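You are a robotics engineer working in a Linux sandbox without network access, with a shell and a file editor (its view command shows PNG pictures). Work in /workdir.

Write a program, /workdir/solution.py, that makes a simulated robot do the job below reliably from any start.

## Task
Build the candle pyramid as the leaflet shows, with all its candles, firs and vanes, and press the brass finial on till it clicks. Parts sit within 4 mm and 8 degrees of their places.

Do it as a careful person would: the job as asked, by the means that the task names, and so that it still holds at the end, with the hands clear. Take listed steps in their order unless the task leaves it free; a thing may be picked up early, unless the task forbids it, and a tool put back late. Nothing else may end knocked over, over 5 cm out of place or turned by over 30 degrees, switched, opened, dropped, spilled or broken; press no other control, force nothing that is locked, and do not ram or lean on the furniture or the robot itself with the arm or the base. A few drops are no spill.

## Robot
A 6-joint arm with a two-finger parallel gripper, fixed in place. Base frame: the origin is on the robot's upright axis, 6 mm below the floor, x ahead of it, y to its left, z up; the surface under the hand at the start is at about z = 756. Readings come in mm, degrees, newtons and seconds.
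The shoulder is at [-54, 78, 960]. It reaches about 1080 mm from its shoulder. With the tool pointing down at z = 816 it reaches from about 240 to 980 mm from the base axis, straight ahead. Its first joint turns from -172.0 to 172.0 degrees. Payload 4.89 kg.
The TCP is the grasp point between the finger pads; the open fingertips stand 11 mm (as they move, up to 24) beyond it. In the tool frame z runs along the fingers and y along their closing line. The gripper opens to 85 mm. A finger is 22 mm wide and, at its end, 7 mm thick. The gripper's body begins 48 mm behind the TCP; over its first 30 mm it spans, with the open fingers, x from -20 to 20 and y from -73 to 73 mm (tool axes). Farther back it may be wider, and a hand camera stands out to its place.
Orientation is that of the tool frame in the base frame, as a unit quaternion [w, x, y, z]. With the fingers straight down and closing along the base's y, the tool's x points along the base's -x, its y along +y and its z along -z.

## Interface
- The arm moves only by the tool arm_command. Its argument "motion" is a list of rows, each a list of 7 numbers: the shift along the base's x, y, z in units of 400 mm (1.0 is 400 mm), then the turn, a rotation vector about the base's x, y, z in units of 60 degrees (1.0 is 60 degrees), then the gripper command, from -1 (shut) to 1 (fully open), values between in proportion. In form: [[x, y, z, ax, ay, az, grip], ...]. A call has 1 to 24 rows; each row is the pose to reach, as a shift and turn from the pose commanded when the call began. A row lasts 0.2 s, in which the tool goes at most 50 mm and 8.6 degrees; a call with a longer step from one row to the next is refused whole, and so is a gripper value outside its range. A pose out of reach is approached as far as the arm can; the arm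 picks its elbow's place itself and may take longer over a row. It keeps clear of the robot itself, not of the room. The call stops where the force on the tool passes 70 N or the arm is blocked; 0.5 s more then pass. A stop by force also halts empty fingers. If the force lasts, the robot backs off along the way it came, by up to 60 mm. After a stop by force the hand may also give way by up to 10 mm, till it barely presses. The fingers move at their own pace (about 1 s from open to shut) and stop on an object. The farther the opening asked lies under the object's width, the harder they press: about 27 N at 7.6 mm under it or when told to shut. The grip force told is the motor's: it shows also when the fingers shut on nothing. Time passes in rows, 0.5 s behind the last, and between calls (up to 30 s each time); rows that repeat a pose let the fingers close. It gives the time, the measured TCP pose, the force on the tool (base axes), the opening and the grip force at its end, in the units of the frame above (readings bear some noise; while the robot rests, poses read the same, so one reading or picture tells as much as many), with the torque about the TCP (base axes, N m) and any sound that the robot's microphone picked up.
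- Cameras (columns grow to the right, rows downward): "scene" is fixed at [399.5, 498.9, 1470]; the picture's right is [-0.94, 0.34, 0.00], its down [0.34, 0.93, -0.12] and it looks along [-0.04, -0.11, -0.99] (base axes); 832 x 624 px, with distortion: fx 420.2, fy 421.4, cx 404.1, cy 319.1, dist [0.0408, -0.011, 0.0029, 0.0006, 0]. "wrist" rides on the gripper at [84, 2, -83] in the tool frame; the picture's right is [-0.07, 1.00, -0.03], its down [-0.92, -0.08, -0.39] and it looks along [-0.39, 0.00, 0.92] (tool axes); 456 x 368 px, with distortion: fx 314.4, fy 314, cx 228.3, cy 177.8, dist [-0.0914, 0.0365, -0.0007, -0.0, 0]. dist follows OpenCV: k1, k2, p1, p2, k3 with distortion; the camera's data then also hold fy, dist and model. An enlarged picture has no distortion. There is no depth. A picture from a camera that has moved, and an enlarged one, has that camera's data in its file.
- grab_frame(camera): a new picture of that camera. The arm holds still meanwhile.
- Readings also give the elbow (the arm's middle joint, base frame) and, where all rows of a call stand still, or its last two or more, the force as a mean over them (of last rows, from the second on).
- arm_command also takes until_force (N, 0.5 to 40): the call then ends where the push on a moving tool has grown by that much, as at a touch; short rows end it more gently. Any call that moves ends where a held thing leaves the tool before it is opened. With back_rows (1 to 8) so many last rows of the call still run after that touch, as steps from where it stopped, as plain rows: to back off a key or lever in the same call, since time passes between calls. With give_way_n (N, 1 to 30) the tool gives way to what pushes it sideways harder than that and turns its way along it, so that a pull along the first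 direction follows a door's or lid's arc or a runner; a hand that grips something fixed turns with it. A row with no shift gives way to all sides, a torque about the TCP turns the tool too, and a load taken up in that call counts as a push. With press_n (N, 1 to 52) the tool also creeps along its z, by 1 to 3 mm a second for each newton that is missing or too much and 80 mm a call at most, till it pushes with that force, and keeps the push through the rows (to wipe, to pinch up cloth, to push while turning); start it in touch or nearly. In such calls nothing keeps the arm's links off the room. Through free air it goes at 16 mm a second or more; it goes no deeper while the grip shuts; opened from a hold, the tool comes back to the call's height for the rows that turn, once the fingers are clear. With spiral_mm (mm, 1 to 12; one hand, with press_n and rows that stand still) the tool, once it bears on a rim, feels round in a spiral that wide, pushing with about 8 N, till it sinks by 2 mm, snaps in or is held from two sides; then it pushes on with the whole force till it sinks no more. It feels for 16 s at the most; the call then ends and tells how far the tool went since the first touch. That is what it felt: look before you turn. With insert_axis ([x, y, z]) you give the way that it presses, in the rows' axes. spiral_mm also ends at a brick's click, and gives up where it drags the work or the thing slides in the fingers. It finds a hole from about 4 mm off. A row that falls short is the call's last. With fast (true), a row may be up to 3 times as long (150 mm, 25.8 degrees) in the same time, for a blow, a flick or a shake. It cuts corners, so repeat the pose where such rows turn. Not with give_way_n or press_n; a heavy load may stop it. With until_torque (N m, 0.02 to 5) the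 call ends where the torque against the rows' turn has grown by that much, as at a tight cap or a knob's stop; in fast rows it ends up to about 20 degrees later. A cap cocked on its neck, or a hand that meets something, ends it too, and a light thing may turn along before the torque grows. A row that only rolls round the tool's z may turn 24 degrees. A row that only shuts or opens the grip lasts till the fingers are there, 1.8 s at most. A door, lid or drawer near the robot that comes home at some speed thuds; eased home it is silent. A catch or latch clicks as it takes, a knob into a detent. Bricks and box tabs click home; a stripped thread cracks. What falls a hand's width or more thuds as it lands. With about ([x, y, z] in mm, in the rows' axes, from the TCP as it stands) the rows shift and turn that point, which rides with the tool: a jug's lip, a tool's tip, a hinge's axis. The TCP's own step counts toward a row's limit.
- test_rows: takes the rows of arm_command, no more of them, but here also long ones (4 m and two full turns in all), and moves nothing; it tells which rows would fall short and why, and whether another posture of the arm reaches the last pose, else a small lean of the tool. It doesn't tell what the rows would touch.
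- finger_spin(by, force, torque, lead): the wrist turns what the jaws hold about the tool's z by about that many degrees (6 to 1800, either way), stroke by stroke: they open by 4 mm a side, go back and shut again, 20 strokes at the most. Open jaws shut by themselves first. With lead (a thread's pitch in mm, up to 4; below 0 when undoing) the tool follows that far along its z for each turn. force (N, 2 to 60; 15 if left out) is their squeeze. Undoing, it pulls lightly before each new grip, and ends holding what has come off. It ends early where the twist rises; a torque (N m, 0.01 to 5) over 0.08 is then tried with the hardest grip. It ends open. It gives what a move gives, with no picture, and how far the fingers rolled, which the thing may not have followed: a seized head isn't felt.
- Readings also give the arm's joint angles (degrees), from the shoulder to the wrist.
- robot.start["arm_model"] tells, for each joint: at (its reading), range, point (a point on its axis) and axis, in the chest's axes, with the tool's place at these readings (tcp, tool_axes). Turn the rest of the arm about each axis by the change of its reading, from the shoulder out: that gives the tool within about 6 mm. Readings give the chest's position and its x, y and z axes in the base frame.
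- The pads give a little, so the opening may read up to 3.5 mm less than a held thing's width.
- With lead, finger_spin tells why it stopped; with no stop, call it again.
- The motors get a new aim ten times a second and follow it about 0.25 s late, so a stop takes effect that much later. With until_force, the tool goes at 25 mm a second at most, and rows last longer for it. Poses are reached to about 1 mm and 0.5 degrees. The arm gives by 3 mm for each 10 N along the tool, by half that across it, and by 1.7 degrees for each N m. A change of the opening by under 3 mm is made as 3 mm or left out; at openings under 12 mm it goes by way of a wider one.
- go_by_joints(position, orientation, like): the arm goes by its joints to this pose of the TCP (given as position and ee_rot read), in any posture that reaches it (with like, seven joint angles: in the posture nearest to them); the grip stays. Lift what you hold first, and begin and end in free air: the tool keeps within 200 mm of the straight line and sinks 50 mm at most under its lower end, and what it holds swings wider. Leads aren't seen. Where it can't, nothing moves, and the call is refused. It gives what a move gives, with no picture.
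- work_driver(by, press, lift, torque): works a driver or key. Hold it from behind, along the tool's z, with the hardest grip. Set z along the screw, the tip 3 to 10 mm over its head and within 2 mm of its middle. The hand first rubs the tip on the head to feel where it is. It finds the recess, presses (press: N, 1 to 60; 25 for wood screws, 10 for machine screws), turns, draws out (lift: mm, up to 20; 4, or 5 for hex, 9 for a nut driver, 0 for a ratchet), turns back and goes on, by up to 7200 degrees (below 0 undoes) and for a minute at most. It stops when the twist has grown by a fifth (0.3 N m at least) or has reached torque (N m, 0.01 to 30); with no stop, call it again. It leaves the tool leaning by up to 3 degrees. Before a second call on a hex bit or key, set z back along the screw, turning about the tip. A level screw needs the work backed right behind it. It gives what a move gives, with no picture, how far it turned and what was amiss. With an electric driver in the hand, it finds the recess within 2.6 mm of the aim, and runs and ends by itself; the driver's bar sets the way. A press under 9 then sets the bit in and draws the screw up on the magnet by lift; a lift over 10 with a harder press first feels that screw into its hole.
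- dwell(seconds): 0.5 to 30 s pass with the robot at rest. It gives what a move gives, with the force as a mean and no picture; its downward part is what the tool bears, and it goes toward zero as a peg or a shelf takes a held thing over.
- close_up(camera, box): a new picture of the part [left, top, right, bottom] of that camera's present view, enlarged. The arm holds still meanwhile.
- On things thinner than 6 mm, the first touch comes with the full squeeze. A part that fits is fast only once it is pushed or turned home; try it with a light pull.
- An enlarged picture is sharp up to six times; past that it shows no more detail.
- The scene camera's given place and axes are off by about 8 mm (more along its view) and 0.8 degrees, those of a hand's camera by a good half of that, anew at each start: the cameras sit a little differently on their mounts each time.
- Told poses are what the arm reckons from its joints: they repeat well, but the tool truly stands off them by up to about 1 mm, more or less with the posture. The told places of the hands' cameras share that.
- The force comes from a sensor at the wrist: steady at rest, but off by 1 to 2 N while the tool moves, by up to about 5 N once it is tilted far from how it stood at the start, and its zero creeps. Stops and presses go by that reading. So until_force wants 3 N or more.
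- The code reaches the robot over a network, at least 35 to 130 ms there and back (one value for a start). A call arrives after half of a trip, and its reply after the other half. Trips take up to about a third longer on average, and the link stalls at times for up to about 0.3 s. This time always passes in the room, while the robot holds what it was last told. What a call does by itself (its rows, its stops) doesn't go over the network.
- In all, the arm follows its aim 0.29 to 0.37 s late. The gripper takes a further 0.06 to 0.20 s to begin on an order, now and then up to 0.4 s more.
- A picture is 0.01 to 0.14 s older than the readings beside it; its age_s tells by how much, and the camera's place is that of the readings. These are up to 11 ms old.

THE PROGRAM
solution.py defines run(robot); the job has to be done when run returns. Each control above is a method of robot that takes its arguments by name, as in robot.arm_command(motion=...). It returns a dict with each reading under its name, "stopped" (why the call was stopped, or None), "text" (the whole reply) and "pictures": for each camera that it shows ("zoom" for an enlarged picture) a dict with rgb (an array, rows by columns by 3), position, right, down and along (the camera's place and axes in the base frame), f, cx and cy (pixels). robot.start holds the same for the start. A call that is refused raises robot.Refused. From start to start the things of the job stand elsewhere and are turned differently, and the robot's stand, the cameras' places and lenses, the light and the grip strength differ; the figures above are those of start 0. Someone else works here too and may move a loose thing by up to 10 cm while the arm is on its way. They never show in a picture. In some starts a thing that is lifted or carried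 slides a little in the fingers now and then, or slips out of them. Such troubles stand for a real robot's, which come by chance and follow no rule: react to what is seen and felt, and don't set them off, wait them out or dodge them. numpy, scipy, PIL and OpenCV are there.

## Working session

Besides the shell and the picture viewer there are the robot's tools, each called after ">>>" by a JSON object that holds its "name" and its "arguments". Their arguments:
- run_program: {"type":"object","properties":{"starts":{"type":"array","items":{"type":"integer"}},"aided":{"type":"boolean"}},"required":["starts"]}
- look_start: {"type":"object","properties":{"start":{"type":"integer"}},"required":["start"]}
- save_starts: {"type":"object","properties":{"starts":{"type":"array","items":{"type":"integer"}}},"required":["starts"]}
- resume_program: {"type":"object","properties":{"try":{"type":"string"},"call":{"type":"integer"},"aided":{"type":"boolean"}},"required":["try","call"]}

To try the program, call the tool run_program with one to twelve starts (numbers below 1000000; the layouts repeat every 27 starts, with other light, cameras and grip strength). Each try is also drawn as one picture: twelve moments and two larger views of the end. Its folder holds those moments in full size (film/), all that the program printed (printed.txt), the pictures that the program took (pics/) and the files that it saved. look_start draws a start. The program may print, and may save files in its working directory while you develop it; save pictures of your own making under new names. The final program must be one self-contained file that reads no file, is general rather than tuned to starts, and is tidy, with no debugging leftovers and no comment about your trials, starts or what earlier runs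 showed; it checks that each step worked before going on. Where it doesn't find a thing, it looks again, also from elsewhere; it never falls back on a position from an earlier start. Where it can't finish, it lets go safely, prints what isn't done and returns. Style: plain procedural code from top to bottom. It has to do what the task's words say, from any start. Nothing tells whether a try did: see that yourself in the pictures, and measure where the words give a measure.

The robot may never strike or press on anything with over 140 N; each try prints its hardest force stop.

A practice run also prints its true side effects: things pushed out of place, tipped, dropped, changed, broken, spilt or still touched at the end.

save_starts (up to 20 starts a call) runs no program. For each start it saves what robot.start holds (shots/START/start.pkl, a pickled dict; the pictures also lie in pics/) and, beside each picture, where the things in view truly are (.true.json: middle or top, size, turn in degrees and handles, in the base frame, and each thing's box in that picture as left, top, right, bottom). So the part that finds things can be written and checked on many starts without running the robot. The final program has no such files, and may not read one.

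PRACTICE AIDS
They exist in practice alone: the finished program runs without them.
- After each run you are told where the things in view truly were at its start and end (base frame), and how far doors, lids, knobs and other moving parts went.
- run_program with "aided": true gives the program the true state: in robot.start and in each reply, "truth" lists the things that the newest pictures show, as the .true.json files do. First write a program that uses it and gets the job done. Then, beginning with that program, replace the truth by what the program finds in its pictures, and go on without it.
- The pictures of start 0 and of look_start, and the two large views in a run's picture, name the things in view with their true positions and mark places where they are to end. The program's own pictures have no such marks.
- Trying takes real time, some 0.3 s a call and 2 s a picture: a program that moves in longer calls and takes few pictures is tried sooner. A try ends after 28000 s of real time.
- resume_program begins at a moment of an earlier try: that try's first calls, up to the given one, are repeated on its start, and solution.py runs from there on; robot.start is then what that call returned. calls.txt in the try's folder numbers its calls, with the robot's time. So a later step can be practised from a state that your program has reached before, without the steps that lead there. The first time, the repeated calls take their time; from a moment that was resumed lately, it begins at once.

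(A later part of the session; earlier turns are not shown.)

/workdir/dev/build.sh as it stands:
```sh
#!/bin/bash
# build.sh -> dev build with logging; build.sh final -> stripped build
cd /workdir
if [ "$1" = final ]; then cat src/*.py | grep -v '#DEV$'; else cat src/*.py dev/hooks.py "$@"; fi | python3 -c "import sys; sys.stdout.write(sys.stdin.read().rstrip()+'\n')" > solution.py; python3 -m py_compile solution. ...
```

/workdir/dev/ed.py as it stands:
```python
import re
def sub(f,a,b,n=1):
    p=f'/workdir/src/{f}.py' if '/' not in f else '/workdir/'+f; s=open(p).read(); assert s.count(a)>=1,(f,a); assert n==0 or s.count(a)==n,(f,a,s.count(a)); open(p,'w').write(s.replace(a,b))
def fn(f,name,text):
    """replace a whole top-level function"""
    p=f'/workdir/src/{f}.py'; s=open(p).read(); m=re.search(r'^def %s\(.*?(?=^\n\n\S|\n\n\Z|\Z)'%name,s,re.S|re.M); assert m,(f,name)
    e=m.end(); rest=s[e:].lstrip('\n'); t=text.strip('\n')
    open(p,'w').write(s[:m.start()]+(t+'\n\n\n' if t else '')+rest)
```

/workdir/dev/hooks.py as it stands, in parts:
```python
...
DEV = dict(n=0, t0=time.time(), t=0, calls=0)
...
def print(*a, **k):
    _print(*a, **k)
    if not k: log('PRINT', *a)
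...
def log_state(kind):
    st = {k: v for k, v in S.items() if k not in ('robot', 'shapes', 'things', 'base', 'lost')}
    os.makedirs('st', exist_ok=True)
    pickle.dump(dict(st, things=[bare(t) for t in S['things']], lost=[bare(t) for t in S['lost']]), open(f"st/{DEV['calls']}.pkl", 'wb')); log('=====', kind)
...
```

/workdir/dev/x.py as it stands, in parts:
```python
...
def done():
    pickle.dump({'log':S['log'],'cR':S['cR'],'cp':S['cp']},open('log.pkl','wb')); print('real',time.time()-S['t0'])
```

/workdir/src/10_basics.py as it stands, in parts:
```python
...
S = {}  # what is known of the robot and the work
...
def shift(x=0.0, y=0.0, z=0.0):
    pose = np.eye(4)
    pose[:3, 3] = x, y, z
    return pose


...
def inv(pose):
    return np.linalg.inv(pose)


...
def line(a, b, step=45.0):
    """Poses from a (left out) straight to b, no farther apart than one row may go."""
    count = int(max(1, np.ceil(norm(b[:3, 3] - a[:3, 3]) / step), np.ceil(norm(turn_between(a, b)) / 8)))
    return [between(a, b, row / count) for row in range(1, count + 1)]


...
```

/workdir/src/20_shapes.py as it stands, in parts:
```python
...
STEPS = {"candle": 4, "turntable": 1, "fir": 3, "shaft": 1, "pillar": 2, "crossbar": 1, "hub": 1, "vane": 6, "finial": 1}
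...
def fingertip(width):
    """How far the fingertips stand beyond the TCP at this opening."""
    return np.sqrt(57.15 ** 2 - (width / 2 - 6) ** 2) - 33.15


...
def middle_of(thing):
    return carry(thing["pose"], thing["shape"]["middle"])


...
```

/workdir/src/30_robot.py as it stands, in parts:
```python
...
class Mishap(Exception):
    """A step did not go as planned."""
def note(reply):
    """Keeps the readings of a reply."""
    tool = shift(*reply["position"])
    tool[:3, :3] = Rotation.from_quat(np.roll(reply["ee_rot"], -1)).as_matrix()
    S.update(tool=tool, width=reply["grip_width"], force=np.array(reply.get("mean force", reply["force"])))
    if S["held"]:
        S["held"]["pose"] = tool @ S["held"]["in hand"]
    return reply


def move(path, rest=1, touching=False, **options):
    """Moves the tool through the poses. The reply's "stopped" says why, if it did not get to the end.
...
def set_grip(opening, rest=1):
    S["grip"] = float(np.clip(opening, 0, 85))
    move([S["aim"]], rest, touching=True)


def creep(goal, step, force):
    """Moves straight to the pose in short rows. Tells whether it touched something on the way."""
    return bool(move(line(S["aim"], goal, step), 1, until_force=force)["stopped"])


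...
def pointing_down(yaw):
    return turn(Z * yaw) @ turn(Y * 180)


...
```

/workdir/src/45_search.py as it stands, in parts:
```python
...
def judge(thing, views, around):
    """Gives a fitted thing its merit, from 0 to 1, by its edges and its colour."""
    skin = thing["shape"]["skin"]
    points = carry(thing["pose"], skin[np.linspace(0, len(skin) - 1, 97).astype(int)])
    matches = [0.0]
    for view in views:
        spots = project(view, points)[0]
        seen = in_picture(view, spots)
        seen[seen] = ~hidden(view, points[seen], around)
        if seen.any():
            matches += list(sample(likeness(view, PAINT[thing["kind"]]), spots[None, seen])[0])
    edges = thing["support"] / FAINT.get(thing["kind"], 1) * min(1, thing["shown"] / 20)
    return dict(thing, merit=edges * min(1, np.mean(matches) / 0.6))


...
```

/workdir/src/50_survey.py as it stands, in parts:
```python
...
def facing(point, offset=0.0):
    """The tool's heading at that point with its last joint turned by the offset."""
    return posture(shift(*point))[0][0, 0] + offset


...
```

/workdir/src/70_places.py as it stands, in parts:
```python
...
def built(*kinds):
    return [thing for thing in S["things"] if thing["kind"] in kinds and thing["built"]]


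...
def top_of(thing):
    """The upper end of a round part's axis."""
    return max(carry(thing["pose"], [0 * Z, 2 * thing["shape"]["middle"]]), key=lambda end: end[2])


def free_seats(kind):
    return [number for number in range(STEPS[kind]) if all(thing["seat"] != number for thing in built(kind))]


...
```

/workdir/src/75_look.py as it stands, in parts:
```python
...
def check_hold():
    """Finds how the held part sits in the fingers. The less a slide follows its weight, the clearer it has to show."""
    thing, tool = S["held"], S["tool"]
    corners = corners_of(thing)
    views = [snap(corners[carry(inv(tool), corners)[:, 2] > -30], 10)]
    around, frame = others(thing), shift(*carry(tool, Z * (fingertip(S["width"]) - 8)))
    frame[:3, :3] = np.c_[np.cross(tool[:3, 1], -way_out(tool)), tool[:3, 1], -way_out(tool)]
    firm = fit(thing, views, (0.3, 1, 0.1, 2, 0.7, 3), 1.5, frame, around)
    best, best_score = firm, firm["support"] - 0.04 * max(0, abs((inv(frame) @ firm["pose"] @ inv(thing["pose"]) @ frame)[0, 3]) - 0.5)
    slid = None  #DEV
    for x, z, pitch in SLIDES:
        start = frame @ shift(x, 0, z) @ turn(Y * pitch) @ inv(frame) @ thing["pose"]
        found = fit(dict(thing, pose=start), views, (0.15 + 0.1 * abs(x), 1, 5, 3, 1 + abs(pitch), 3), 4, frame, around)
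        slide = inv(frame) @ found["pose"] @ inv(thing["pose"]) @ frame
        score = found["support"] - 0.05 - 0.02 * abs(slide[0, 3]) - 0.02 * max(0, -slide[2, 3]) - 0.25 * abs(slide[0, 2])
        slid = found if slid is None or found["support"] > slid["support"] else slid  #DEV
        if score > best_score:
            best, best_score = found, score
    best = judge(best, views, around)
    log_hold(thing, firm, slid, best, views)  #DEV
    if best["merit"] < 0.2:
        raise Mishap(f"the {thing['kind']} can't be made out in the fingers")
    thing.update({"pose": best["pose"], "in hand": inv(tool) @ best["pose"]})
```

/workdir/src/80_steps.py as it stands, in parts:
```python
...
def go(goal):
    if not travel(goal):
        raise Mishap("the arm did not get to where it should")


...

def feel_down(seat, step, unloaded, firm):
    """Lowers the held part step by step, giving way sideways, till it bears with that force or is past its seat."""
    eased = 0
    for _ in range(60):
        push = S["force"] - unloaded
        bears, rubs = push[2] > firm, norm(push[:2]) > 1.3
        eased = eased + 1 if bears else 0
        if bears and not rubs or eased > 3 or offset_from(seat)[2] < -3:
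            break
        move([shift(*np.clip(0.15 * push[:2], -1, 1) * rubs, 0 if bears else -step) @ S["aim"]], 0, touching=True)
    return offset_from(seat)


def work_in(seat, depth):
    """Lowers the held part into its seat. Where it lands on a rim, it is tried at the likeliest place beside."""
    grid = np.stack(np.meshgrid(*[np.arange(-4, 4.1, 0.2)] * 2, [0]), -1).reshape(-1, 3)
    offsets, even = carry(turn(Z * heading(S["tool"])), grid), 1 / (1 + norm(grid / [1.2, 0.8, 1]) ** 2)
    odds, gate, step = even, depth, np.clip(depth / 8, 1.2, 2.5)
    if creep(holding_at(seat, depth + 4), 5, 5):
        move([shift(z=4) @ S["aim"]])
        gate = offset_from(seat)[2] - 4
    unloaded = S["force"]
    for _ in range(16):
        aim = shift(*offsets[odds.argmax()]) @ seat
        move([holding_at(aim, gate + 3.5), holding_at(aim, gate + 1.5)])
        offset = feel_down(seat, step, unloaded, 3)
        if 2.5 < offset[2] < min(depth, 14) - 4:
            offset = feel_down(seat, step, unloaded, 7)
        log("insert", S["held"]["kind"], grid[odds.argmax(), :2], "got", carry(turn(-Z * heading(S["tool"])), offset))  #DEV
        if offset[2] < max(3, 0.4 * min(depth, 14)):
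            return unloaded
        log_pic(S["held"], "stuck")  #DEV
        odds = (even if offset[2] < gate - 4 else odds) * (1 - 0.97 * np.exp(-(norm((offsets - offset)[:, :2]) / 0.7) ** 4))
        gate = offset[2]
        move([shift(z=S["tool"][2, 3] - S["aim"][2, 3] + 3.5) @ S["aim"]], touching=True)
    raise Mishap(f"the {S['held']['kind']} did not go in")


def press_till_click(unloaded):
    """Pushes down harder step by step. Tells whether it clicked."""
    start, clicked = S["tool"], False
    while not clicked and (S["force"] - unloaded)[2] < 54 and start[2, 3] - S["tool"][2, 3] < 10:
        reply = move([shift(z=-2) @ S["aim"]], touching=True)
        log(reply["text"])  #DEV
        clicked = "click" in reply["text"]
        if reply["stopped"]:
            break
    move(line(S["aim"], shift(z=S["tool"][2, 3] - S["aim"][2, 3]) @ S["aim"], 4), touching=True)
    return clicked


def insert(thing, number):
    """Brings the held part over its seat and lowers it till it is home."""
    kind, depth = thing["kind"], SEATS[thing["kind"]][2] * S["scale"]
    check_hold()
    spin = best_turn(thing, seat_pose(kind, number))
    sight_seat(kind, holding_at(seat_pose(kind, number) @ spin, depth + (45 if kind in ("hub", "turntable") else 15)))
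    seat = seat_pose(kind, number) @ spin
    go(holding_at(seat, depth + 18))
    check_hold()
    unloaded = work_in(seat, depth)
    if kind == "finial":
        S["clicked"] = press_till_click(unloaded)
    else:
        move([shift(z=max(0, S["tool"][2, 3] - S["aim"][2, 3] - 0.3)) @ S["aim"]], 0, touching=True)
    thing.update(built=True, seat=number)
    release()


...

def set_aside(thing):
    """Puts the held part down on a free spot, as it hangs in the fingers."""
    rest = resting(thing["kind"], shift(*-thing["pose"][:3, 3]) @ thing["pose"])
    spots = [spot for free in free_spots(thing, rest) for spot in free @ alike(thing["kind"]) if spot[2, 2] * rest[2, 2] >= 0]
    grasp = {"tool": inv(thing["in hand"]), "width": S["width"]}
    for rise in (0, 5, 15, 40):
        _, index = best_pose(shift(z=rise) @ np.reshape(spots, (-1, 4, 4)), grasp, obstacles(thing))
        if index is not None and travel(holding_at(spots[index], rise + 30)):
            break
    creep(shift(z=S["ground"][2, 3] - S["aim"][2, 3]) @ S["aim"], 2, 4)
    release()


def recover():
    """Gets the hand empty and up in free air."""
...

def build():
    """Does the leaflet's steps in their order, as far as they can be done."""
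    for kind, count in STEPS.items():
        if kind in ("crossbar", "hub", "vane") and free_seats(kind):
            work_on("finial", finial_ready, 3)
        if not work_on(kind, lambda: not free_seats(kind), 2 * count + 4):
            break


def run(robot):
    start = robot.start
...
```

```bash
cd /workdir && python3 - <<'EOF'
exec(open('/workdir/dev/ed.py').read())
sub('75_look','(0.3, 1, 0.1, 2, 0.7, 3)','(0.3, 1, 0.35, 2, 0.7, 3)')
sub('75_look','''    best, best_score = firm, firm["support"] - 0.04 * max(0, abs((inv(frame) @ firm["pose"] @ inv(thing["pose"]) @ frame)[0, 3]) - 0.5)
''','''    jump = (inv(frame) @ firm["pose"] @ inv(thing["pose"]) @ frame)[0, 3]
    best, best_score = firm, firm["support"] - 0.1 * max(0, abs(jump) - 0.5)
''')
EOF
dev/build.sh; echo /workdir/runs/012_start113/st/442.pkl > dev/resume.txt
```

```text
1694 solution.py
```

>>> {"name": "resume_program", "arguments": {"try": "012_start113", "call": 442}}

```text
start 113: the program ran to its end; ended at 1192 s after 389 calls; force stops 0; side effects: none; picture: runs/014_start113/film.png
truly, at the start (base frame, mm): red pyramid candle middle [754.0, 296.0, 796.0], turned -65.0 degrees; red pyramid candle middle [761.0, 341.0, 796.0], turned -58.0 degrees; red pyramid candle middle [768.0, 387.0, 796.0], turned -41.0 degrees; red pyramid candle middle [757.0, 454.0, 796.0], turned 49.0 degrees; white turntable middle [431.0, 341.0, 777.0], turned -72.0 degrees; green peg fir middle [663.0, 307.0, 787.0], turned 15.0 degrees; green peg fir middle [757.0, 257.0, 787.0], turned 3.0 degrees; green peg fir middle [787.0, 223.0, 779.0], turned 72.0 degrees; pyramid shaft middle [842.0, 423.0, 830.0], turned -136.0 degrees; turned pillar middle [836.0, 342.0, 824.0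], turned -16.0 degrees; turned pillar middle [827.0, 284.0, 824.0], turned -176.0 degrees; pyramid crossbar middle [799.0, 503.0, 766.0], turned -171.0 degrees; vane hub middle [556.0, 341.0, 768.0], turned -124.0 degrees; pyramid vane middle [282.0, 366.0, 774.0], turned 171.0 degrees; pyramid vane middle [289.0, 414.0, 774.0], turned 171.0 degrees; pyramid vane middle [297.0, 463.0, 774.0], turned 171.0 degrees
truly, at the end (base frame, mm): red pyramid candle middle [659.0, 523.0, 814.0], turned -69.0 degrees; red pyramid candle middle [476.0, 552.0, 814.0], turned -35.0 degrees; red pyramid candle middle [461.0, 459.0, 814.0], turned -35.0 degrees; red pyramid candle middle [644.0, 429.0, 814.0], turned 43.0 degrees; white turntable middle [560.0, 490.0, 797.0], turned -9.0 degrees; green peg fir middle [594.0, 485.0, 808.0], turned 29.0 degrees; green peg fir middle [548.0, 522.0, 808.0], turned 4.0 degrees; green peg fir middle [539.0, 464.0, 808.0], turned 180.0 degrees; turned pillar middle [494.0, 502.0, 827.0], turned -17.0 degrees; turned pillar middle [626.0, 481.0, 827.0], turned -147.0 degrees; pyramid crossbar middle [561.0, 491.0, 882.0], turned 171.0 degrees; vane hub middle [561.0, 490.0, 917.0], turned -129.0 degrees; pyramid vane middle [627.0, 480.0, 924.0], turned -9.0 degrees; pyramid vane middle [586.0, 429.0, 925.0], turned -68.0 degrees; pyramid vane middle [495.0, 500.0, 925.0], turned 171.0 degrees; pyramid vane middle [520.0, 438.0, 925.0], turned -129.0 degrees
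Setback: a vane slipped out of the fingers.
Not done: the finial's click.
```

```bash
cd /workdir; grep -v "  mv" runs/014_start113/log.txt | grep -v "^[a-z]" | cut -c1-190
```

```text
[0|747|c442] ===== finial
[695|755|c448] #1 fit finial 2 d[ 0.27  1.8  -6.64] r[-31.7  13.5  -9.4] s0.78 m0.92 n103 tilt89.5 z8.1
[695|759|c448] plan finial [ 337. -133.    8.] cost 108 w 35.5 lean 3 seat None tip [ 3.8 -1.4 17.7]
[704|764|c451] #2 fit finial 1 d[ 0.38 -0.81  0.02] r[ 0.  -0.  -0.1] s0.66 m0.84 n53 tilt89.5 z8.1
[712|776|c456] #3 hold d[0.3  1.4  0.13] r[ 0.6  0.1 -0.2] s0.75 | slid d[-0.28  1.47  0.79] r[ 0.6 -7.1 -0.3] s0.78  m0.83
[718|785|c458] #4 hold d[ 0.06 -0.16  0.  ] r[-0.3 -0.   0.1] s0.84 | slid d[ 0.26 -0.2  -0.25] r[-0.3  4.5  0.1] s0.84  m1.19
[728|796|c466] #5 fit finial 2 d[0.17 0.02 0.32] r[-0.9  3.9 -0. ] s0.72 m1.19 n104 tilt89.6 z8.3
[728|796|c466] ===== finial
[737|805|c472] #6 fit finial 2 d[-0.08  0.26  0.34] r[-1.   1.9 -0.2] s0.79 m1.32 n102 tilt89.9 z8.8
[737|807|c472] plan finial [-150.  -89.    9.] cost 142 w 17.7 lean 45 seat None tip [-3.3  0.9  9.7]
[744|811|c475] #7 fit finial 1 d[ 0.07  0.18 -0.01] r[-0.  -0.   0.2] s0.72 m1.21 n53 tilt89.9 z8.8
[751|819|c480] #8 hold d[ 0.11 -0.61  0.03] r[ 0.6  0.2 -0.1] s0.78 | slid d[ 0.79 -0.64 -0.62] r[1.  2.9 0.1] s0.82  m1.00
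[758|827|c483] #9 hold d[-0.03 -0.05 -0.07] r[0.  0.3 0.1] s0.75 | slid d[ 0.29 -0.07 -0.33] r[ 0.1  1.7 -0. ] s0.79  m0.56
[771|841|c491] #10 fit finial 2 d[ 0.55  0.44 -1.05] r[-0.  -0.1 -0.7] s0.70 m0.92 n105 tilt0.1 z-0.8
[771|841|c491] ===== vane
[781|849|c497] #11 fit vane 2 d[ 0.22 -0.09  0.41] r[-0.  -0.5  0.1] s0.65 m0.65 n101 tilt32.5 z4.2
[781|850|c497] plan vane [-304.  214.   -1.] cost 27 w 11.6 lean 39 seat 2 tip [6.8 0.  6.4]
[785|853|c500] #12 fit vane 1 d[ 0.53  0.39 -0.01] r[-0.   0.  -0.7] s0.51 m0.51 n52 tilt32.5 z4.2
[793|860|c505] #13 hold d[ 0.1  -1.13 -0.21] r[ 0.3 -0.4  1.5] s0.55 | slid d[-1.86 -0.27 -7.5 ] r[ -0.1 -36.4   0.2] s0.63 SLID d[-0.38 -0.38  0.38] r[-0.8 -0.1 -0.3] s0.62 m0.62
[798|866|c509] #14 fit hub 2 d[-0.28  0.24  0.35] r[-0.2  0.3 -0. ] s0.74 m0.74 n111 tilt0.3 z151.9
[800|868|c511] #15 hold d[ 0.15  0.68 -0.38] r[ 0.2 -0.5 -0.5] s0.59 | slid d[ 0.09  0.58 -0.37] r[ 0.8 -0.7 -0. ] s0.70 SLID d[ 0.09  0.58 -0.37] r[ 0.8 -0.7 -0. ] s0.70 m0.70
[812|900|c525] insert vane [0. 0.] got [ 0.43  0.49 -1.36]
[820|911|c532] #16 fit hub 2 d[1.67 1.87 0.06] r[-3.1  2.4 -0.1] s0.74 m0.74 n108 tilt4.2 z152.0
[820|911|c532] #17 fit vane 2 d[ 1.64  1.59 -4.99] r[-6.   4.6  0.1] s0.70 m0.70 n100 tilt7.6 z167.5
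[820|911|c532] seated vane [-0.31  0.22  1.17] tilt 3.4 yaw 60.2
[820|911|c532] ===== vane
[828|918|c538] #18 fit vane 2 d[ 0.18 -0.02 -0.18] r[-1.1  0.1  0. ] s0.80 m0.80 n100 tilt3.7 z16.0
[828|919|c538] plan vane [-256.   26.   15.] cost 11 w 11.6 lean 4 seat 3 tip [6.4 0.  3.7]
[832|922|c541] #19 fit vane 1 d[-0.2   0.25  0.  ] r[-0. -0.  0.] s0.74 m0.74 n52 tilt3.7 z16.0
[839|931|c546] #20 hold d[ 0.46 -0.03  0.2 ] r[-1.3 -0.2 -0.2] s0.66 | slid d[0.01 0.12 0.7 ] r[-1.5 -0.6 -0.4] s0.63  m0.66
[851|944|c551] #21 fit hub 2 d[-0.44 -0.37 -0.  ] r[-0.5 -0.1  0. ] s0.80 m0.80 n111 tilt4.6 z152.0
[852|946|c553] #22 hold d[-0.35  0.37 -0.54] r[ 0.  -0.3 -0.3] s0.73 | slid d[-0.04  0.31 -0.87] r[-0.1 -0.1 -0.3] s0.73  m0.73
[866|979|c568] insert vane [0. 0.] got [-0.57  0.55 -2.19]
[874|990|c575] #23 fit hub 2 d[-1.37 -1.38 -0.21] r[ 3.3 -2.7 -0.1] s0.69 m0.69 n109 tilt0.6 z151.8
[874|990|c575] #24 fit vane 2 d[-2.27 -1.84 -1.12] r[ 2.3 -1.6  0. ] s0.78 m0.78 n101 tilt3.1 z169.1
[874|990|c575] seated vane [-0.34  0.26  1.15] tilt 3.4 yaw -120.1
[874|990|c575] ===== vane
[887|1001|c582] #25 fit vane 2 d[ 0.02  0.05 -0.2 ] r[-0.8  0.1  0. ] s0.79 m0.79 n100 tilt3.7 z15.9
[887|1002|c582] plan vane [-256.  -24.   15.] cost 23 w 11.6 lean 4 seat 1 tip [6.4 0.  3.7]
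[891|1005|c585] #26 fit vane 1 d[0.02 0.26 0.01] r[-0.  0.  0.] s0.77 m0.77 n52 tilt3.7 z15.9
[898|1015|c590] #27 hold d[ 0.29 -0.51 -0.36] r[-1.5 -0.7  0.1] s0.57 | slid d[-0.8  -1.09 -7.87] r[ -0.  -25.8   1.2] s0.61  m0.57
[903|1021|c594] #28 fit hub 2 d[-0.05  0.06 -0.19] r[0.1 0.5 0. ] s0.74 m0.74 n108 tilt0.5 z151.6
[904|1023|c596] #29 hold d[0.37 0.58 1.36] r[ 0.9  1.7 -0.9] s0.64 | slid d[0.28 0.13 1.68] r[ 0.2  1.9 -0.4] s0.70  m0.64
[916|1046|c609] insert vane [0. 0.] got [-0.35 -0.35 -0.19]
[923|1057|c616] #30 fit hub 2 d[-0.87  0.22  0.65] r[-0.8 -3.4 -0.1] s0.69 m0.69 n108 tilt3.4 z152.3
[923|1057|c616] #31 fit vane 2 d[-1.41  0.33 -4.61] r[-2.3 -6.2 -0. ] s0.74 m0.74 n100 tilt6.8 z168.1
[923|1057|c616] seated vane [-0.31 -0.31  1.16] tilt 3.4 yaw 179.9
[923|1057|c616] ===== vane
[931|1064|c622] #32 fit vane 2 d[ 0.15 -0.02  0.21] r[-0.6  0.1  0.1] s0.80 m0.80 n100 tilt3.7 z15.8
[931|1065|c622] plan vane [-256. -122.   15.] cost 28 w 11.6 lean 19 seat 0 tip [7.2 0.  7.8]
[934|1068|c625] #33 fit vane 1 d[-0.15  0.03 -0.  ] r[-0. -0.  0.] s0.81 m0.81 n52 tilt3.7 z15.8
[942|1078|c630] #34 hold d[-0.14  0.07 -0.17] r[-0.5 -0.1  0. ] s0.55 | slid d[ 0.17 -0.07 -0.64] r[-0.4 -0.   0.3] s0.61  m0.55
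[951|1088|c635] #35 fit hub 2 d[ 0.49 -0.31 -0.27] r[ 0.3  0.1 -0.1] s0.77 m0.77 n110 tilt3.2 z152.0
[952|1090|c637] #36 hold d[ 0.17 -0.16  0.4 ] r[0.8 0.2 0.1] s0.59 | slid d[  1.38   0.08 -10.04] r[  0.6 -36.7  -0.2] s0.75  m0.59
[966|1128|c652] insert vane [0. 0.] got [ 0.51  1.28 -2.02]
[974|1139|c659] #37 fit hub 2 d[-0.18  0.04 -0.45] r[0.9 3.1 0.2] s0.70 m0.70 n108 tilt0.1 z151.5
[974|1139|c659] #38 fit vane 2 d[ 0.72 -0.14 -1.03] r[-0.2  3.   0.1] s0.74 m0.74 n100 tilt3.1 z168.8
[974|1139|c659] seated vane [-0.22  0.12  1.19] tilt 3.1 yaw 0.0
[974|1139|c659] ===== vane
[984|1148|c666] #39 fit vane 2 d[ 0.1  -0.06 -0.21] r[-0.9  0.1 -0.1] s0.81 m0.81 n100 tilt3.7 z15.8
[984|1149|c666] plan vane [-256.  -73.   15.] cost 27 w 11.6 lean 4 seat 5 tip [6.4 0.  6.4]
[988|1152|c669] #40 fit vane 1 d[-0.19  0.21  0.  ] r[-0.  -0.   0.1] s0.75 m0.75 n52 tilt3.7 z15.8
[995|1162|c674] #41 hold d[-0.08 -0.59 -0.41] r[-0.7 -0.4  0.1] s0.55 | slid d[-0.13 -0.58 -0.37] r[-0.7 -0.5  0.1] s0.56  m0.55
[1000|1167|c675] PRINT Setback: a vane slipped out of the fingers.
[1002|1171|c677] ===== vane
[1017|1182|c687] #42 search vane [(array([-256.,   75.,   15.]), np.float64(0.62)), (array([-130.,   40.,    7.]), np.float64(0.71))]
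[1028|1191|c693] #43 fit vane 2 d[0.04 0.24 0.05] r[-0.8  0.3 -0.3] s0.70 m0.70 n101 tilt31.8 z12.4
[1028|1192|c693] plan vane [-130.   40.    7.] cost 42 w 11.6 lean 39 seat 5 tip [7.2 0.  7.8]
[1035|1198|c696] #44 fit vane 1 d[0.52 0.43 0.  ] r[ 0.   0.  -0.5] s0.57 m0.57 n53 tilt31.8 z12.4
[1043|1209|c701] #45 hold d[ 0.25 -1.31  0.02] r[-0.7 -0.2  1. ] s0.47 | slid d[ 0.01 -1.21  0.27] r[-0.9 -0.4  0.8] s0.56 SLID d[ 0.01 -1.21  0.27] r[-0.9 -0.4  0.8] s0.56 m0.56
[1052|1219|c706] #46 fit hub 2 d[-0.11 -0.22  0.19] r[-0.2 -0.2  0. ] s0.70 m0.70 n111 tilt0.3 z151.7
[1053|1221|c708] #47 hold d[ 0.08  0.6  -0.05] r[-0.2 -0.3 -0.7] s0.60 | slid d[-0.08  0.74 -0.02] r[-0.1 -1.  -0.7] s0.72 SLID d[-0.08  0.74 -0.02] r[-0.1 -1.  -0.7] s0.72 m0.72
[1067|1244|c723] insert vane [0. 0.] got [ 0.1   0.3  -1.62]
[1074|1256|c730] #48 fit hub 2 d[ 1.17 -0.69  0.36] r[ 2.8  1.6 -0.2] s0.54 m0.54 n106 tilt2.9 z152.1
[1074|1256|c730] #49 fit vane 2 d[ 1.41 -0.58 -3.54] r[5.7 3.5 0.3] s0.75 m0.75 n101 tilt6.6 z168.0
[1074|1256|c730] seated vane [-0.25  0.28  1.07] tilt 3.8 yaw -60.1
[1074|1256|c730] ===== vane
[1087|1267|c737] #50 fit vane 2 d[ 0.3   0.05 -0.12] r[-0.6 -0.1 -0. ] s0.83 m0.83 n100 tilt3.7 z15.9
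[1087|1268|c737] plan vane [-256.   75.   15.] cost 29 w 11.6 lean 19 seat 4 tip [7.2 0.  7.8]
[1090|1271|c740] #51 fit vane 1 d[-0.23  0.38  0.01] r[-0.  0.  0.] s0.82 m0.82 n52 tilt3.7 z15.9
[1098|1282|c745] #52 hold d[-0.08 -0.62 -0.38] r[-0.7 -0.6  0.2] s0.51 | slid d[-1.21 -1.05 -6.7 ] r[ -0.3 -17.7   1.3] s0.57  m0.51
[1103|1288|c749] #53 fit hub 2 d[0.23 0.46 0.12] r[ 0.5  0.6 -0.1] s0.61 m0.61 n110 tilt3.6 z152.2
[1105|1291|c751] #54 hold d[ 0.06 -0.32 -0.05] r[-0.5 -0.3 -0.1] s0.51 | slid d[ 0.62 -0.49 -9.14] r[ -1.  -33.7   0.8] s0.60  m0.51
[1118|1317|c766] insert vane [0. 0.] got [ 0.58 -0.26 -2.46]
[1126|1329|c773] #55 fit hub 2 d[-0.55  0.   -0.4 ] r[-3.6 -1.8 -4.5] s0.52 m0.52 n108 tilt0.5 z151.8
[1126|1329|c773] #56 fit vane 2 d[-1.14 -0.49 -0.97] r[-3.5 -0.3  0.3] s0.71 m0.71 n100 tilt3.5 z169.0
[1126|1329|c773] seated vane [-0.37  1.87  1.34] tilt 2.9 yaw 120.2
[1126|1329|c773] ===== finial
[1134|1337|c779] #57 fit finial 2 d[-0.2  -0.37  0.81] r[ 0.2  0.1 -0.7] s0.68 m0.92 n105 tilt0.1 z0.0
[1134|1338|c779] plan finial [ 106. -119.   18.] cost 8 w 17.7 lean 0 seat 0 tip [ 0.  -0.  13.6]
[1138|1341|c782] #58 fit finial 1 d[ 0.23  0.02 -0.01] r[-0.  0.  0.] s0.71 m0.95 n53 tilt0.1 z-0.0
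[1146|1352|c787] #59 hold d[-0.08 -0.06 -0.  ] r[0.2 0.2 0. ] s0.71 | slid d[-0.76 -0.03  0.8 ] r[0.2 1.1 0.1] s0.75  m0.71
[1151|1359|c793] #60 fit hub 2 d[ 0.41 -0.2  -0.37] r[ 0.7 -0.3  0.7] s0.55 m0.55 n105 tilt0.3 z151.4
[1151|1359|c793] #61 fit shaft 2 d[ 0.18 -0.05 -0.26] r[-0.1  0.1 -0. ] s0.65 m0.58 n70 tilt0.1 z36.7
[1152|1361|c795] #62 hold d[ 0.26 -0.07  0.32] r[-0.2  0.2  0.1] s0.62 | slid d[-0.36 -0.04  1.13] r[-0.2  0.9 -0. ] s0.64  m0.31
[1162|1381|c806] insert finial [0. 0.] got [ 0.32 -0.45  1.66]
[1163|1384|c807] time: 1163.4
[1164|1389|c808] time: 1164.4
[1166|1393|c809] time: 1165.5
[1166|1397|c810] time: 1166.5
[1168|1402|c811] time: 1167.5
[1169|1406|c812] time: 1168.6
[1170|1412|c813] time: 1169.6
[1171|1418|c814] time: 1170.7
[1172|1424|c815] time: 1171.7
[1173|1429|c816] time: 1172.7
[1174|1435|c817] time: 1173.8
[1175|1439|c818] time: 1174.8
[1176|1444|c819] time: 1175.8
[1177|1450|c820] time: 1176.9
[1178|1455|c821] time: 1177.9
[1179|1462|c822] time: 1179.0
[1188|1496|c829] #63 fit finial 2 d[-0.2   0.1   2.91] r[-0.5  0.7  1.1] s0.64 m0.34 n105 tilt0.5 z168.0
[1188|1496|c829] seated finial [ 0.38 -0.02  0.37] tilt 0.4 yaw 61.3
[1192|1499|c831] PRINT Not done: the finial's click.
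```

View /workdir/runs/014_start113/film.png

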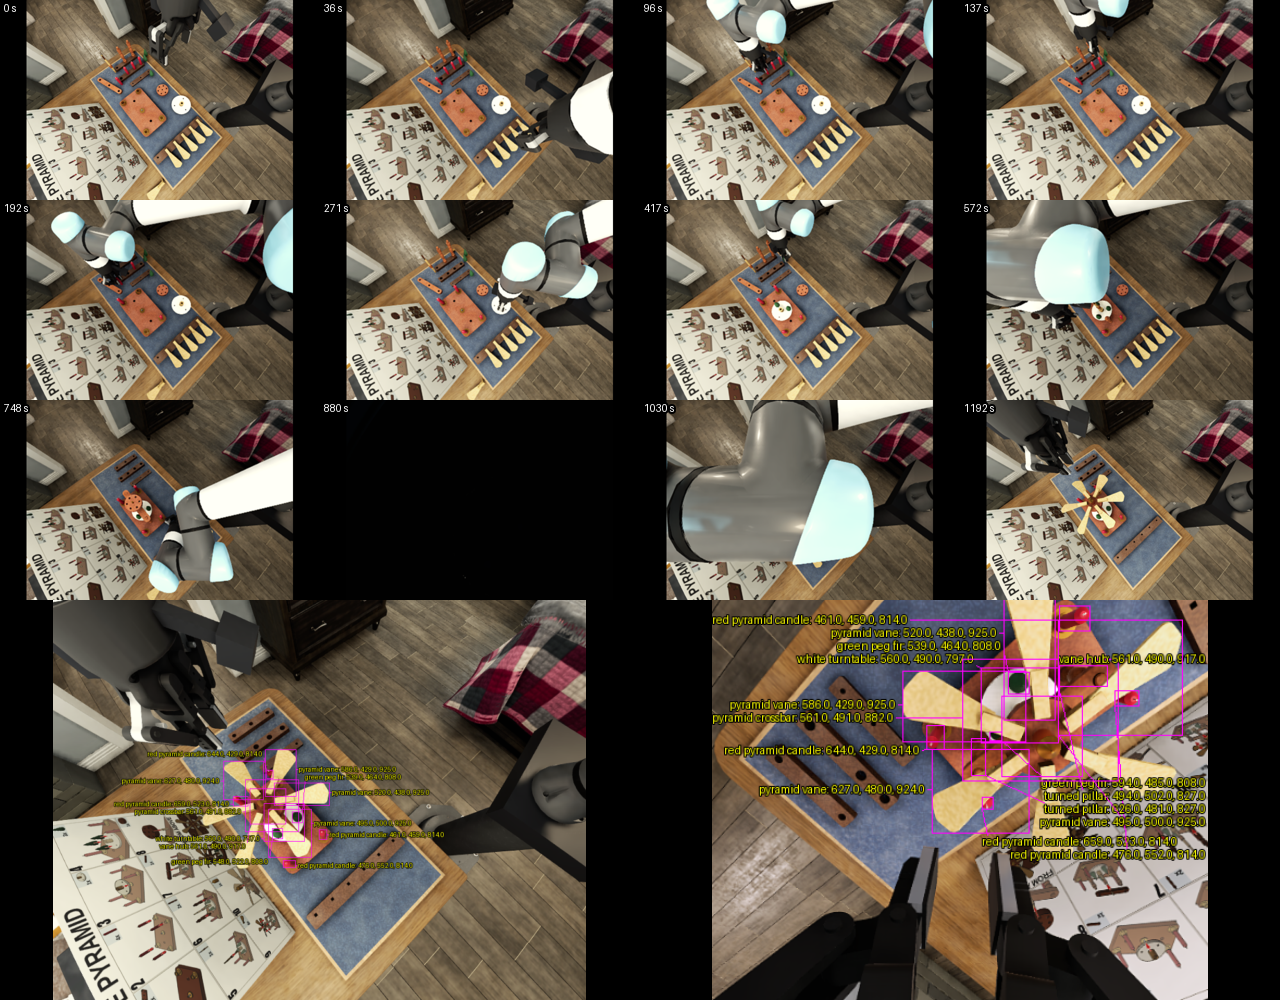

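```bash
cd /workdir && grep -E "c(79[5-9]|80[0-9]|81[0-9]|82[0-5])\]   mv" runs/014_start113/log.txt | cut -c1-260; grep -i -c "click" runs/014_start113/log.txt; grep -iE "sound|thud|heard" runs/014_start113/log.txt | cut -c1-400 | head; grep -E "c(51[0-9]|52[0-6])\]   mv" runs/014_start113/log.txt | cut -c1-200
```

```text
[1154|1363|c796]   mv {'until_force': 5} [561.  491.1 979.3] e [ 0.1 -0.3 -0.3] F [ 0.7 -0.9 -0.7] T [0.12, 0.09, 0.0] w 17.0  
[1156|1365|c798]   mv  [561.2 491.2 975.4] e [ 0.2 -0.2 -0.2] F [ 1.1 -1.  -0.3] T [0.16, 0.15, 0.01] w 17.0  
[1156|1366|c799]   mv  [561.2 491.1 973.8] e [ 0.2 -0.3 -0.3] F [ 1.5 -1.1 -0.5] T [0.16, 0.2, 0.0] w 17.0  
[1157|1367|c800]   mv  [560.9 491.1 972.7] e [-0.1 -0.3  0.1] F [ 2.3 -0.8 -1.3] T [0.12, 0.33, 0.01] w 17.0  
[1158|1368|c801]   mv  [561.  491.2 970.7] e [-0.2 -0.2 -0.5] F [ 1.4 -0.7 -1. ] T [0.1, 0.19, 0.01] w 17.0  
[1159|1370|c802]   mv  [560.9 491.4 969.6] e [-0.3  0.  -0.1] F [ 1.  -0.8 -0.6] T [0.12, 0.14, 0.0] w 17.0  
[1160|1372|c803]   mv  [561.1 491.2 967.6] e [-0.1 -0.2 -0.6] F [ 2.  -0.7 -0.7] T [0.1, 0.28, 0.01] w 17.0  
[1161|1375|c804]   mv  [561.3 491.1 966.4] e [-0.1 -0.3 -0.3] F [ 1.8 -0.7 -0.9] T [0.11, 0.25, 0.01] w 17.0  
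[1162|1378|c805]   mv  [561.3 491.2 965.7] e [-0.1 -0.2  0.5] F [ 1.5 -0.4  0. ] T [0.05, 0.2, 0.0] w 17.0  
[1162|1381|c806]   mv  [561.4 491.2 965.4] e [-0.  -0.2  1.6] F [ 1.4 -0.5  3.2] T [0.05, 0.22, 0.0] w 17.0  
[1163|1384|c807]   mv  [561.7 491.4 965.3] e [0.3 0.  3.5] F [ 1.6 -0.5  7.2] T [0.06, 0.27, 0.01] w 17.0  
[1164|1389|c808]   mv  [561.9 491.9 965.2] e [0.5 0.5 5.4] F [ 1.5 -0.9  9. ] T [0.09, 0.28, 0.0] w 17.0  
[1166|1393|c809]   mv  [561.7 491.6 965. ] e [0.3 0.2 7.2] F [ 1.2 -1.  12.7] T [0.09, 0.24, -0.01] w 17.0  
[1166|1397|c810]   mv  [562.6 491.9 964.7] e [1.2 0.5 8.9] F [ 1.  -1.5 16.8] T [0.18, 0.21, 0.0] w 17.0  
[1168|1402|c811]   mv  [562.  492.5 964.1] e [ 0.6  1.1 10.3] F [ 0.9 -0.5 20.5] T [0.08, 0.13, 0.01] w 17.0  
[1169|1406|c812]   mv  [561.7 491.9 963.2] e [ 0.3  0.5 11.4] F [ 1.2 -0.8 21.7] T [0.14, 0.15, 0.02] w 17.0  
[1170|1412|c813]   mv  [562.1 491.9 963.1] e [ 0.7  0.5 13.3] F [ 1.1 -0.3 24.8] T [0.07, 0.14, 0.01] w 17.0  
[1171|1418|c814]   mv  [562.4 492.  961.7] e [ 1.   0.6 13.9] F [ 0.8 -0.4 27.9] T [0.07, 0.1, 0.01] w 17.0  {'heard': 'snap'}
[1172|1424|c815]   mv  [562.4 492.4 961.4] e [ 1.   1.  15.6] F [ 1.  -1.  30.3] T [0.16, 0.09, 0.0] w 17.0  
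[1173|1429|c816]   mv  [562.8 491.8 961.1] e [ 1.4  0.4 17.3] F [ 1.2 -0.9 33.5] T [0.13, 0.09, -0.01] w 17.0  
[1174|1435|c817]   mv  [562.9 492.2 960.7] e [ 1.5  0.8 18.9] F [ 0.5 -0.5 36. ] T [0.15, 0.11, 0.0] w 17.0  
[1175|1439|c818]   mv  [563.2 492.5 960.6] e [ 1.8  1.1 20.8] F [ 0.2 -0.4 40.1] T [0.23, 0.17, 0.0] w 17.0  
[1176|1444|c819]   mv  [563.7 492.9 960.5] e [ 2.3  1.5 22.7] F [ 0.1 -0.1 44.1] T [0.22, 0.14, 0.01] w 17.0  
[1177|1450|c820]   mv  [563.6 492.8 960.5] e [ 2.2  1.4 24.7] F [ 0.   0.2 48.1] T [0.23, 0.16, -0.01] w 17.0  
[1178|1455|c821]   mv  [563.5 493.2 960.6] e [ 2.1  1.8 26.8] F [ 0.6  0.3 50.9] T [0.17, 0.19, -0.01] w 17.0  
[1179|1462|c822]   mv  [563.9 493.4 960.5] e [ 2.5  2.  28.7] F [ 0.6  0.7 54.2] T [0.14, 0.17, -0.01] w 17.0  
[1182|1478|c823]   mv  [561.4 491.2 961.2] e [-0.  -0.2  0.7] F [ 1.4 -0.3  2.8] T [0.15, 0.07, -0.01] w 17.0  
1
[1000|1167|c675]   mv  [397.3 431.2 982.5] e [-7.9 -1.8 -2.1] F [ 1.  -0.8 -0.7] T [0.1, 0.15, 0.0] w 3.7 stopped in row 18: the held thing left the tool; the command {'heard': 'thud', 'stopped in row 18': 'the held thing left the tool; the commanded pose is now the measured one'}
[1171|1418|c814]   mv  [562.4 492.  961.7] e [ 1.   0.6 13.9] F [ 0.8 -0.4 27.9] T [0.07, 0.1, 0.01] w 17.0  {'heard': 'snap'}
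heard: snap
[801|869|c512]   mv {'until_force': 5} [582.4 519.2 970.2] e [-0.2  0.6 -0. ] F [ 2.4 -0.2 -0.5] T [-0.01, 0.33, -0.09] w 11.5  
[803|871|c514]   mv  [582.4 518.8 967.3] e [-0.1  0.1  0.6] F [ 2.2 -0.9 -0.5] T [0.11, 0.31, -0.1] w 11.5  
[804|873|c515]   mv  [582.4 519.  965.1] e [-0.1  0.3 -0.3] F [ 1.3 -0.5 -0.3] T [0.06, 0.18, -0.05] w 11.5  
[805|876|c516]   mv  [582.4 519.1 964. ] e [-0.1  0.4 -0.2] F [ 1.4 -0.4 -0.5] T [0.04, 0.19, -0.07] w 11.5  
[806|878|c517]   mv  [582.6 519.2 962.8] e [ 0.1  0.5 -0.2] F [ 1.5 -0.9 -0.6] T [0.1, 0.21, -0.08] w 11.5  
[807|881|c518]   mv  [582.5 519.  961.8] e [-0.   0.3  0.1] F [ 1.9 -1.1 -0.2] T [0.14, 0.25, -0.08] w 11.5  
[808|883|c519]   mv  [582.6 519.1 961. ] e [0.1 0.4 0.5] F [ 2.1 -1.  -1.1] T [0.11, 0.32, -0.1] w 11.5  
[808|886|c520]   mv  [582.5 519.  959.8] e [-0.   0.3  0.5] F [ 2.1 -0.5 -0.7] T [0.04, 0.3, -0.08] w 11.5  
[809|888|c521]   mv  [582.5 519.  957.9] e [-0.   0.3 -0.1] F [ 1.7 -1.2 -0.8] T [0.13, 0.25, -0.08] w 11.5  
[810|890|c522]   mv  [582.6 519.4 957. ] e [0.1 0.7 0.2] F [ 1.8 -1.1 -0.1] T [0.14, 0.25, -0.1] w 11.5  
[811|893|c523]   mv  [582.7 519.1 955.8] e [0.2 0.4 0.2] F [ 1.8 -1.2 -0.7] T [0.13, 0.26, -0.09] w 11.5  
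[812|896|c524]   mv  [582.7 519.1 955.3] e [0.2 0.4 1. ] F [ 1.8 -0.9  0.4] T [0.09, 0.26, -0.07] w 11.5  
[812|900|c525]   mv  [582.5 519.2 955. ] e [-0.   0.5  1.9] F [ 1.8 -1.   3.4] T [0.1, 0.28, -0.08] w 11.5  
[813|903|c526]   mv  [582.5 519.2 955.2] e [-0.   0.5  0.5] F [ 1.7 -0.8  0.3] T [0.09, 0.23, -0.07] w 11.5  
```

```bash
cd /workdir
cat > /tmp/e.py <<'EOF'
exec(open('/workdir/dev/ed.py').read())
sub('30_robot','''    if S["held"]:
        S["held"]["pose"] = tool''','''    S["clicked"] |= any(sound in reply.get("heard", "") for sound in ("snap", "click"))
    if S["held"]:
        S["held"]["pose"] = tool''')
sub('45_search','''    return dict(thing, merit=edges * min(1, np.mean(matches) / 0.6))''','''    in_use = thing["built"] or S["held"] is not None
    return dict(thing, merit=edges * np.clip(np.mean(matches) / 0.6, 0.75 * in_use, 1))''')
sub('75_look','''        score = found["support"] - 0.05 - 0.02 * abs(slide[0, 3]) - 0.02 * max(0, -slide[2, 3]) - 0.25 * abs(slide[0, 2])
''','''        rise = max(0, -slide[2, 3], (middle_of(found) - middle_of(thing))[2])
        score = found["support"] - 0.05 - 0.02 * (abs(slide[0, 3]) + rise) - 0.25 * abs(slide[0, 2])
''')
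fn('80_steps','press_till_click','')
sub('80_steps','''    unloaded = work_in(seat, depth)
    if kind == "finial":
        S["clicked"] = press_till_click(unloaded)
    else:
        move([shift(z=max(0, S["tool"][2, 3] - S["aim"][2, 3] - 0.3)) @ S["aim"]], 0, touching=True)
''','''    S["clicked"] = False
    work_in(seat, depth)
    ease_off(-0.3)
''')
sub('80_steps','''            return unloaded
''','''            return
''')
sub('80_steps','''        move([shift(z=S["tool"][2, 3] - S["aim"][2, 3] + 3.5) @ S["aim"]], touching=True)
''','''        ease_off(3.5)
''')
sub('80_steps','''def feel_down(''','''def ease_off(rise):
    """Takes the push off what the hand bears on, and rises that much more."""
    move(line(S["aim"], shift(z=max(0, (S["tool"] - S["aim"])[2, 3] + rise)) @ S["aim"], 6), 0, touching=True)


def feel_down(''')
sub('80_steps','''def set_aside(''','''def press_finial():
    """Presses on the finial's point with a fingertip of the shut hand, harder step by step, till it clicks."""
    point = top_of(built("finial")[0])
    touch = shift(*point) @ pointing_down(facing(point)) @ shift(0, 3, -fingertip(0))
    set_grip(0, 2)
    go(shift(z=12) @ touch)
    unloaded = S["force"]
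    if not creep(shift(z=-5) @ touch, 1.5, 4):
        raise Mishap("the fingers did not meet the finial")
    for _ in range(25):
        astray = (touch - S["tool"])[:3, 3]
        if S["clicked"] or (S["force"] - unloaded)[2] > 56 or astray[2] > 12:
            break
        move([shift(*0.7 * astray[:2], -2.5) @ S["aim"]], touching=True)
    ease_off(15)
    if not S["clicked"]:
        raise Mishap("the finial did not click")


def set_aside(''')
fn('80_steps','work_on','''
def persist(action, done, attempts):
    """Repeats an action till its work is done. Tells whether it is."""
    S["setbacks"] = 0
    for _ in range(attempts):
        if done():
            break
        try:
            log_state(getattr(action, "args", ["press"])[0])  #DEV
            action()
            S["setbacks"] = 0
        except Mishap as trouble:
            print(f"Setback: {trouble}.")
            S["setbacks"] += 1
            recover()
    return done()
''')
fn('80_steps','build','''
def build():
    """Does the leaflet's steps in their order, as far as they can be done."""
    for kind, count in STEPS.items():
        if kind in ("crossbar", "hub", "vane") and free_seats(kind):
            persist(functools.partial(add_part, "finial"), finial_ready, 3)
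        if not persist(functools.partial(add_part, kind), lambda: not free_seats(kind), 2 * count + 4):
            return
    persist(press_finial, lambda: S["clicked"], 3)
''')
EOF
python3 /tmp/e.py && dev/build.sh
```

```text
1707 solution.py
```

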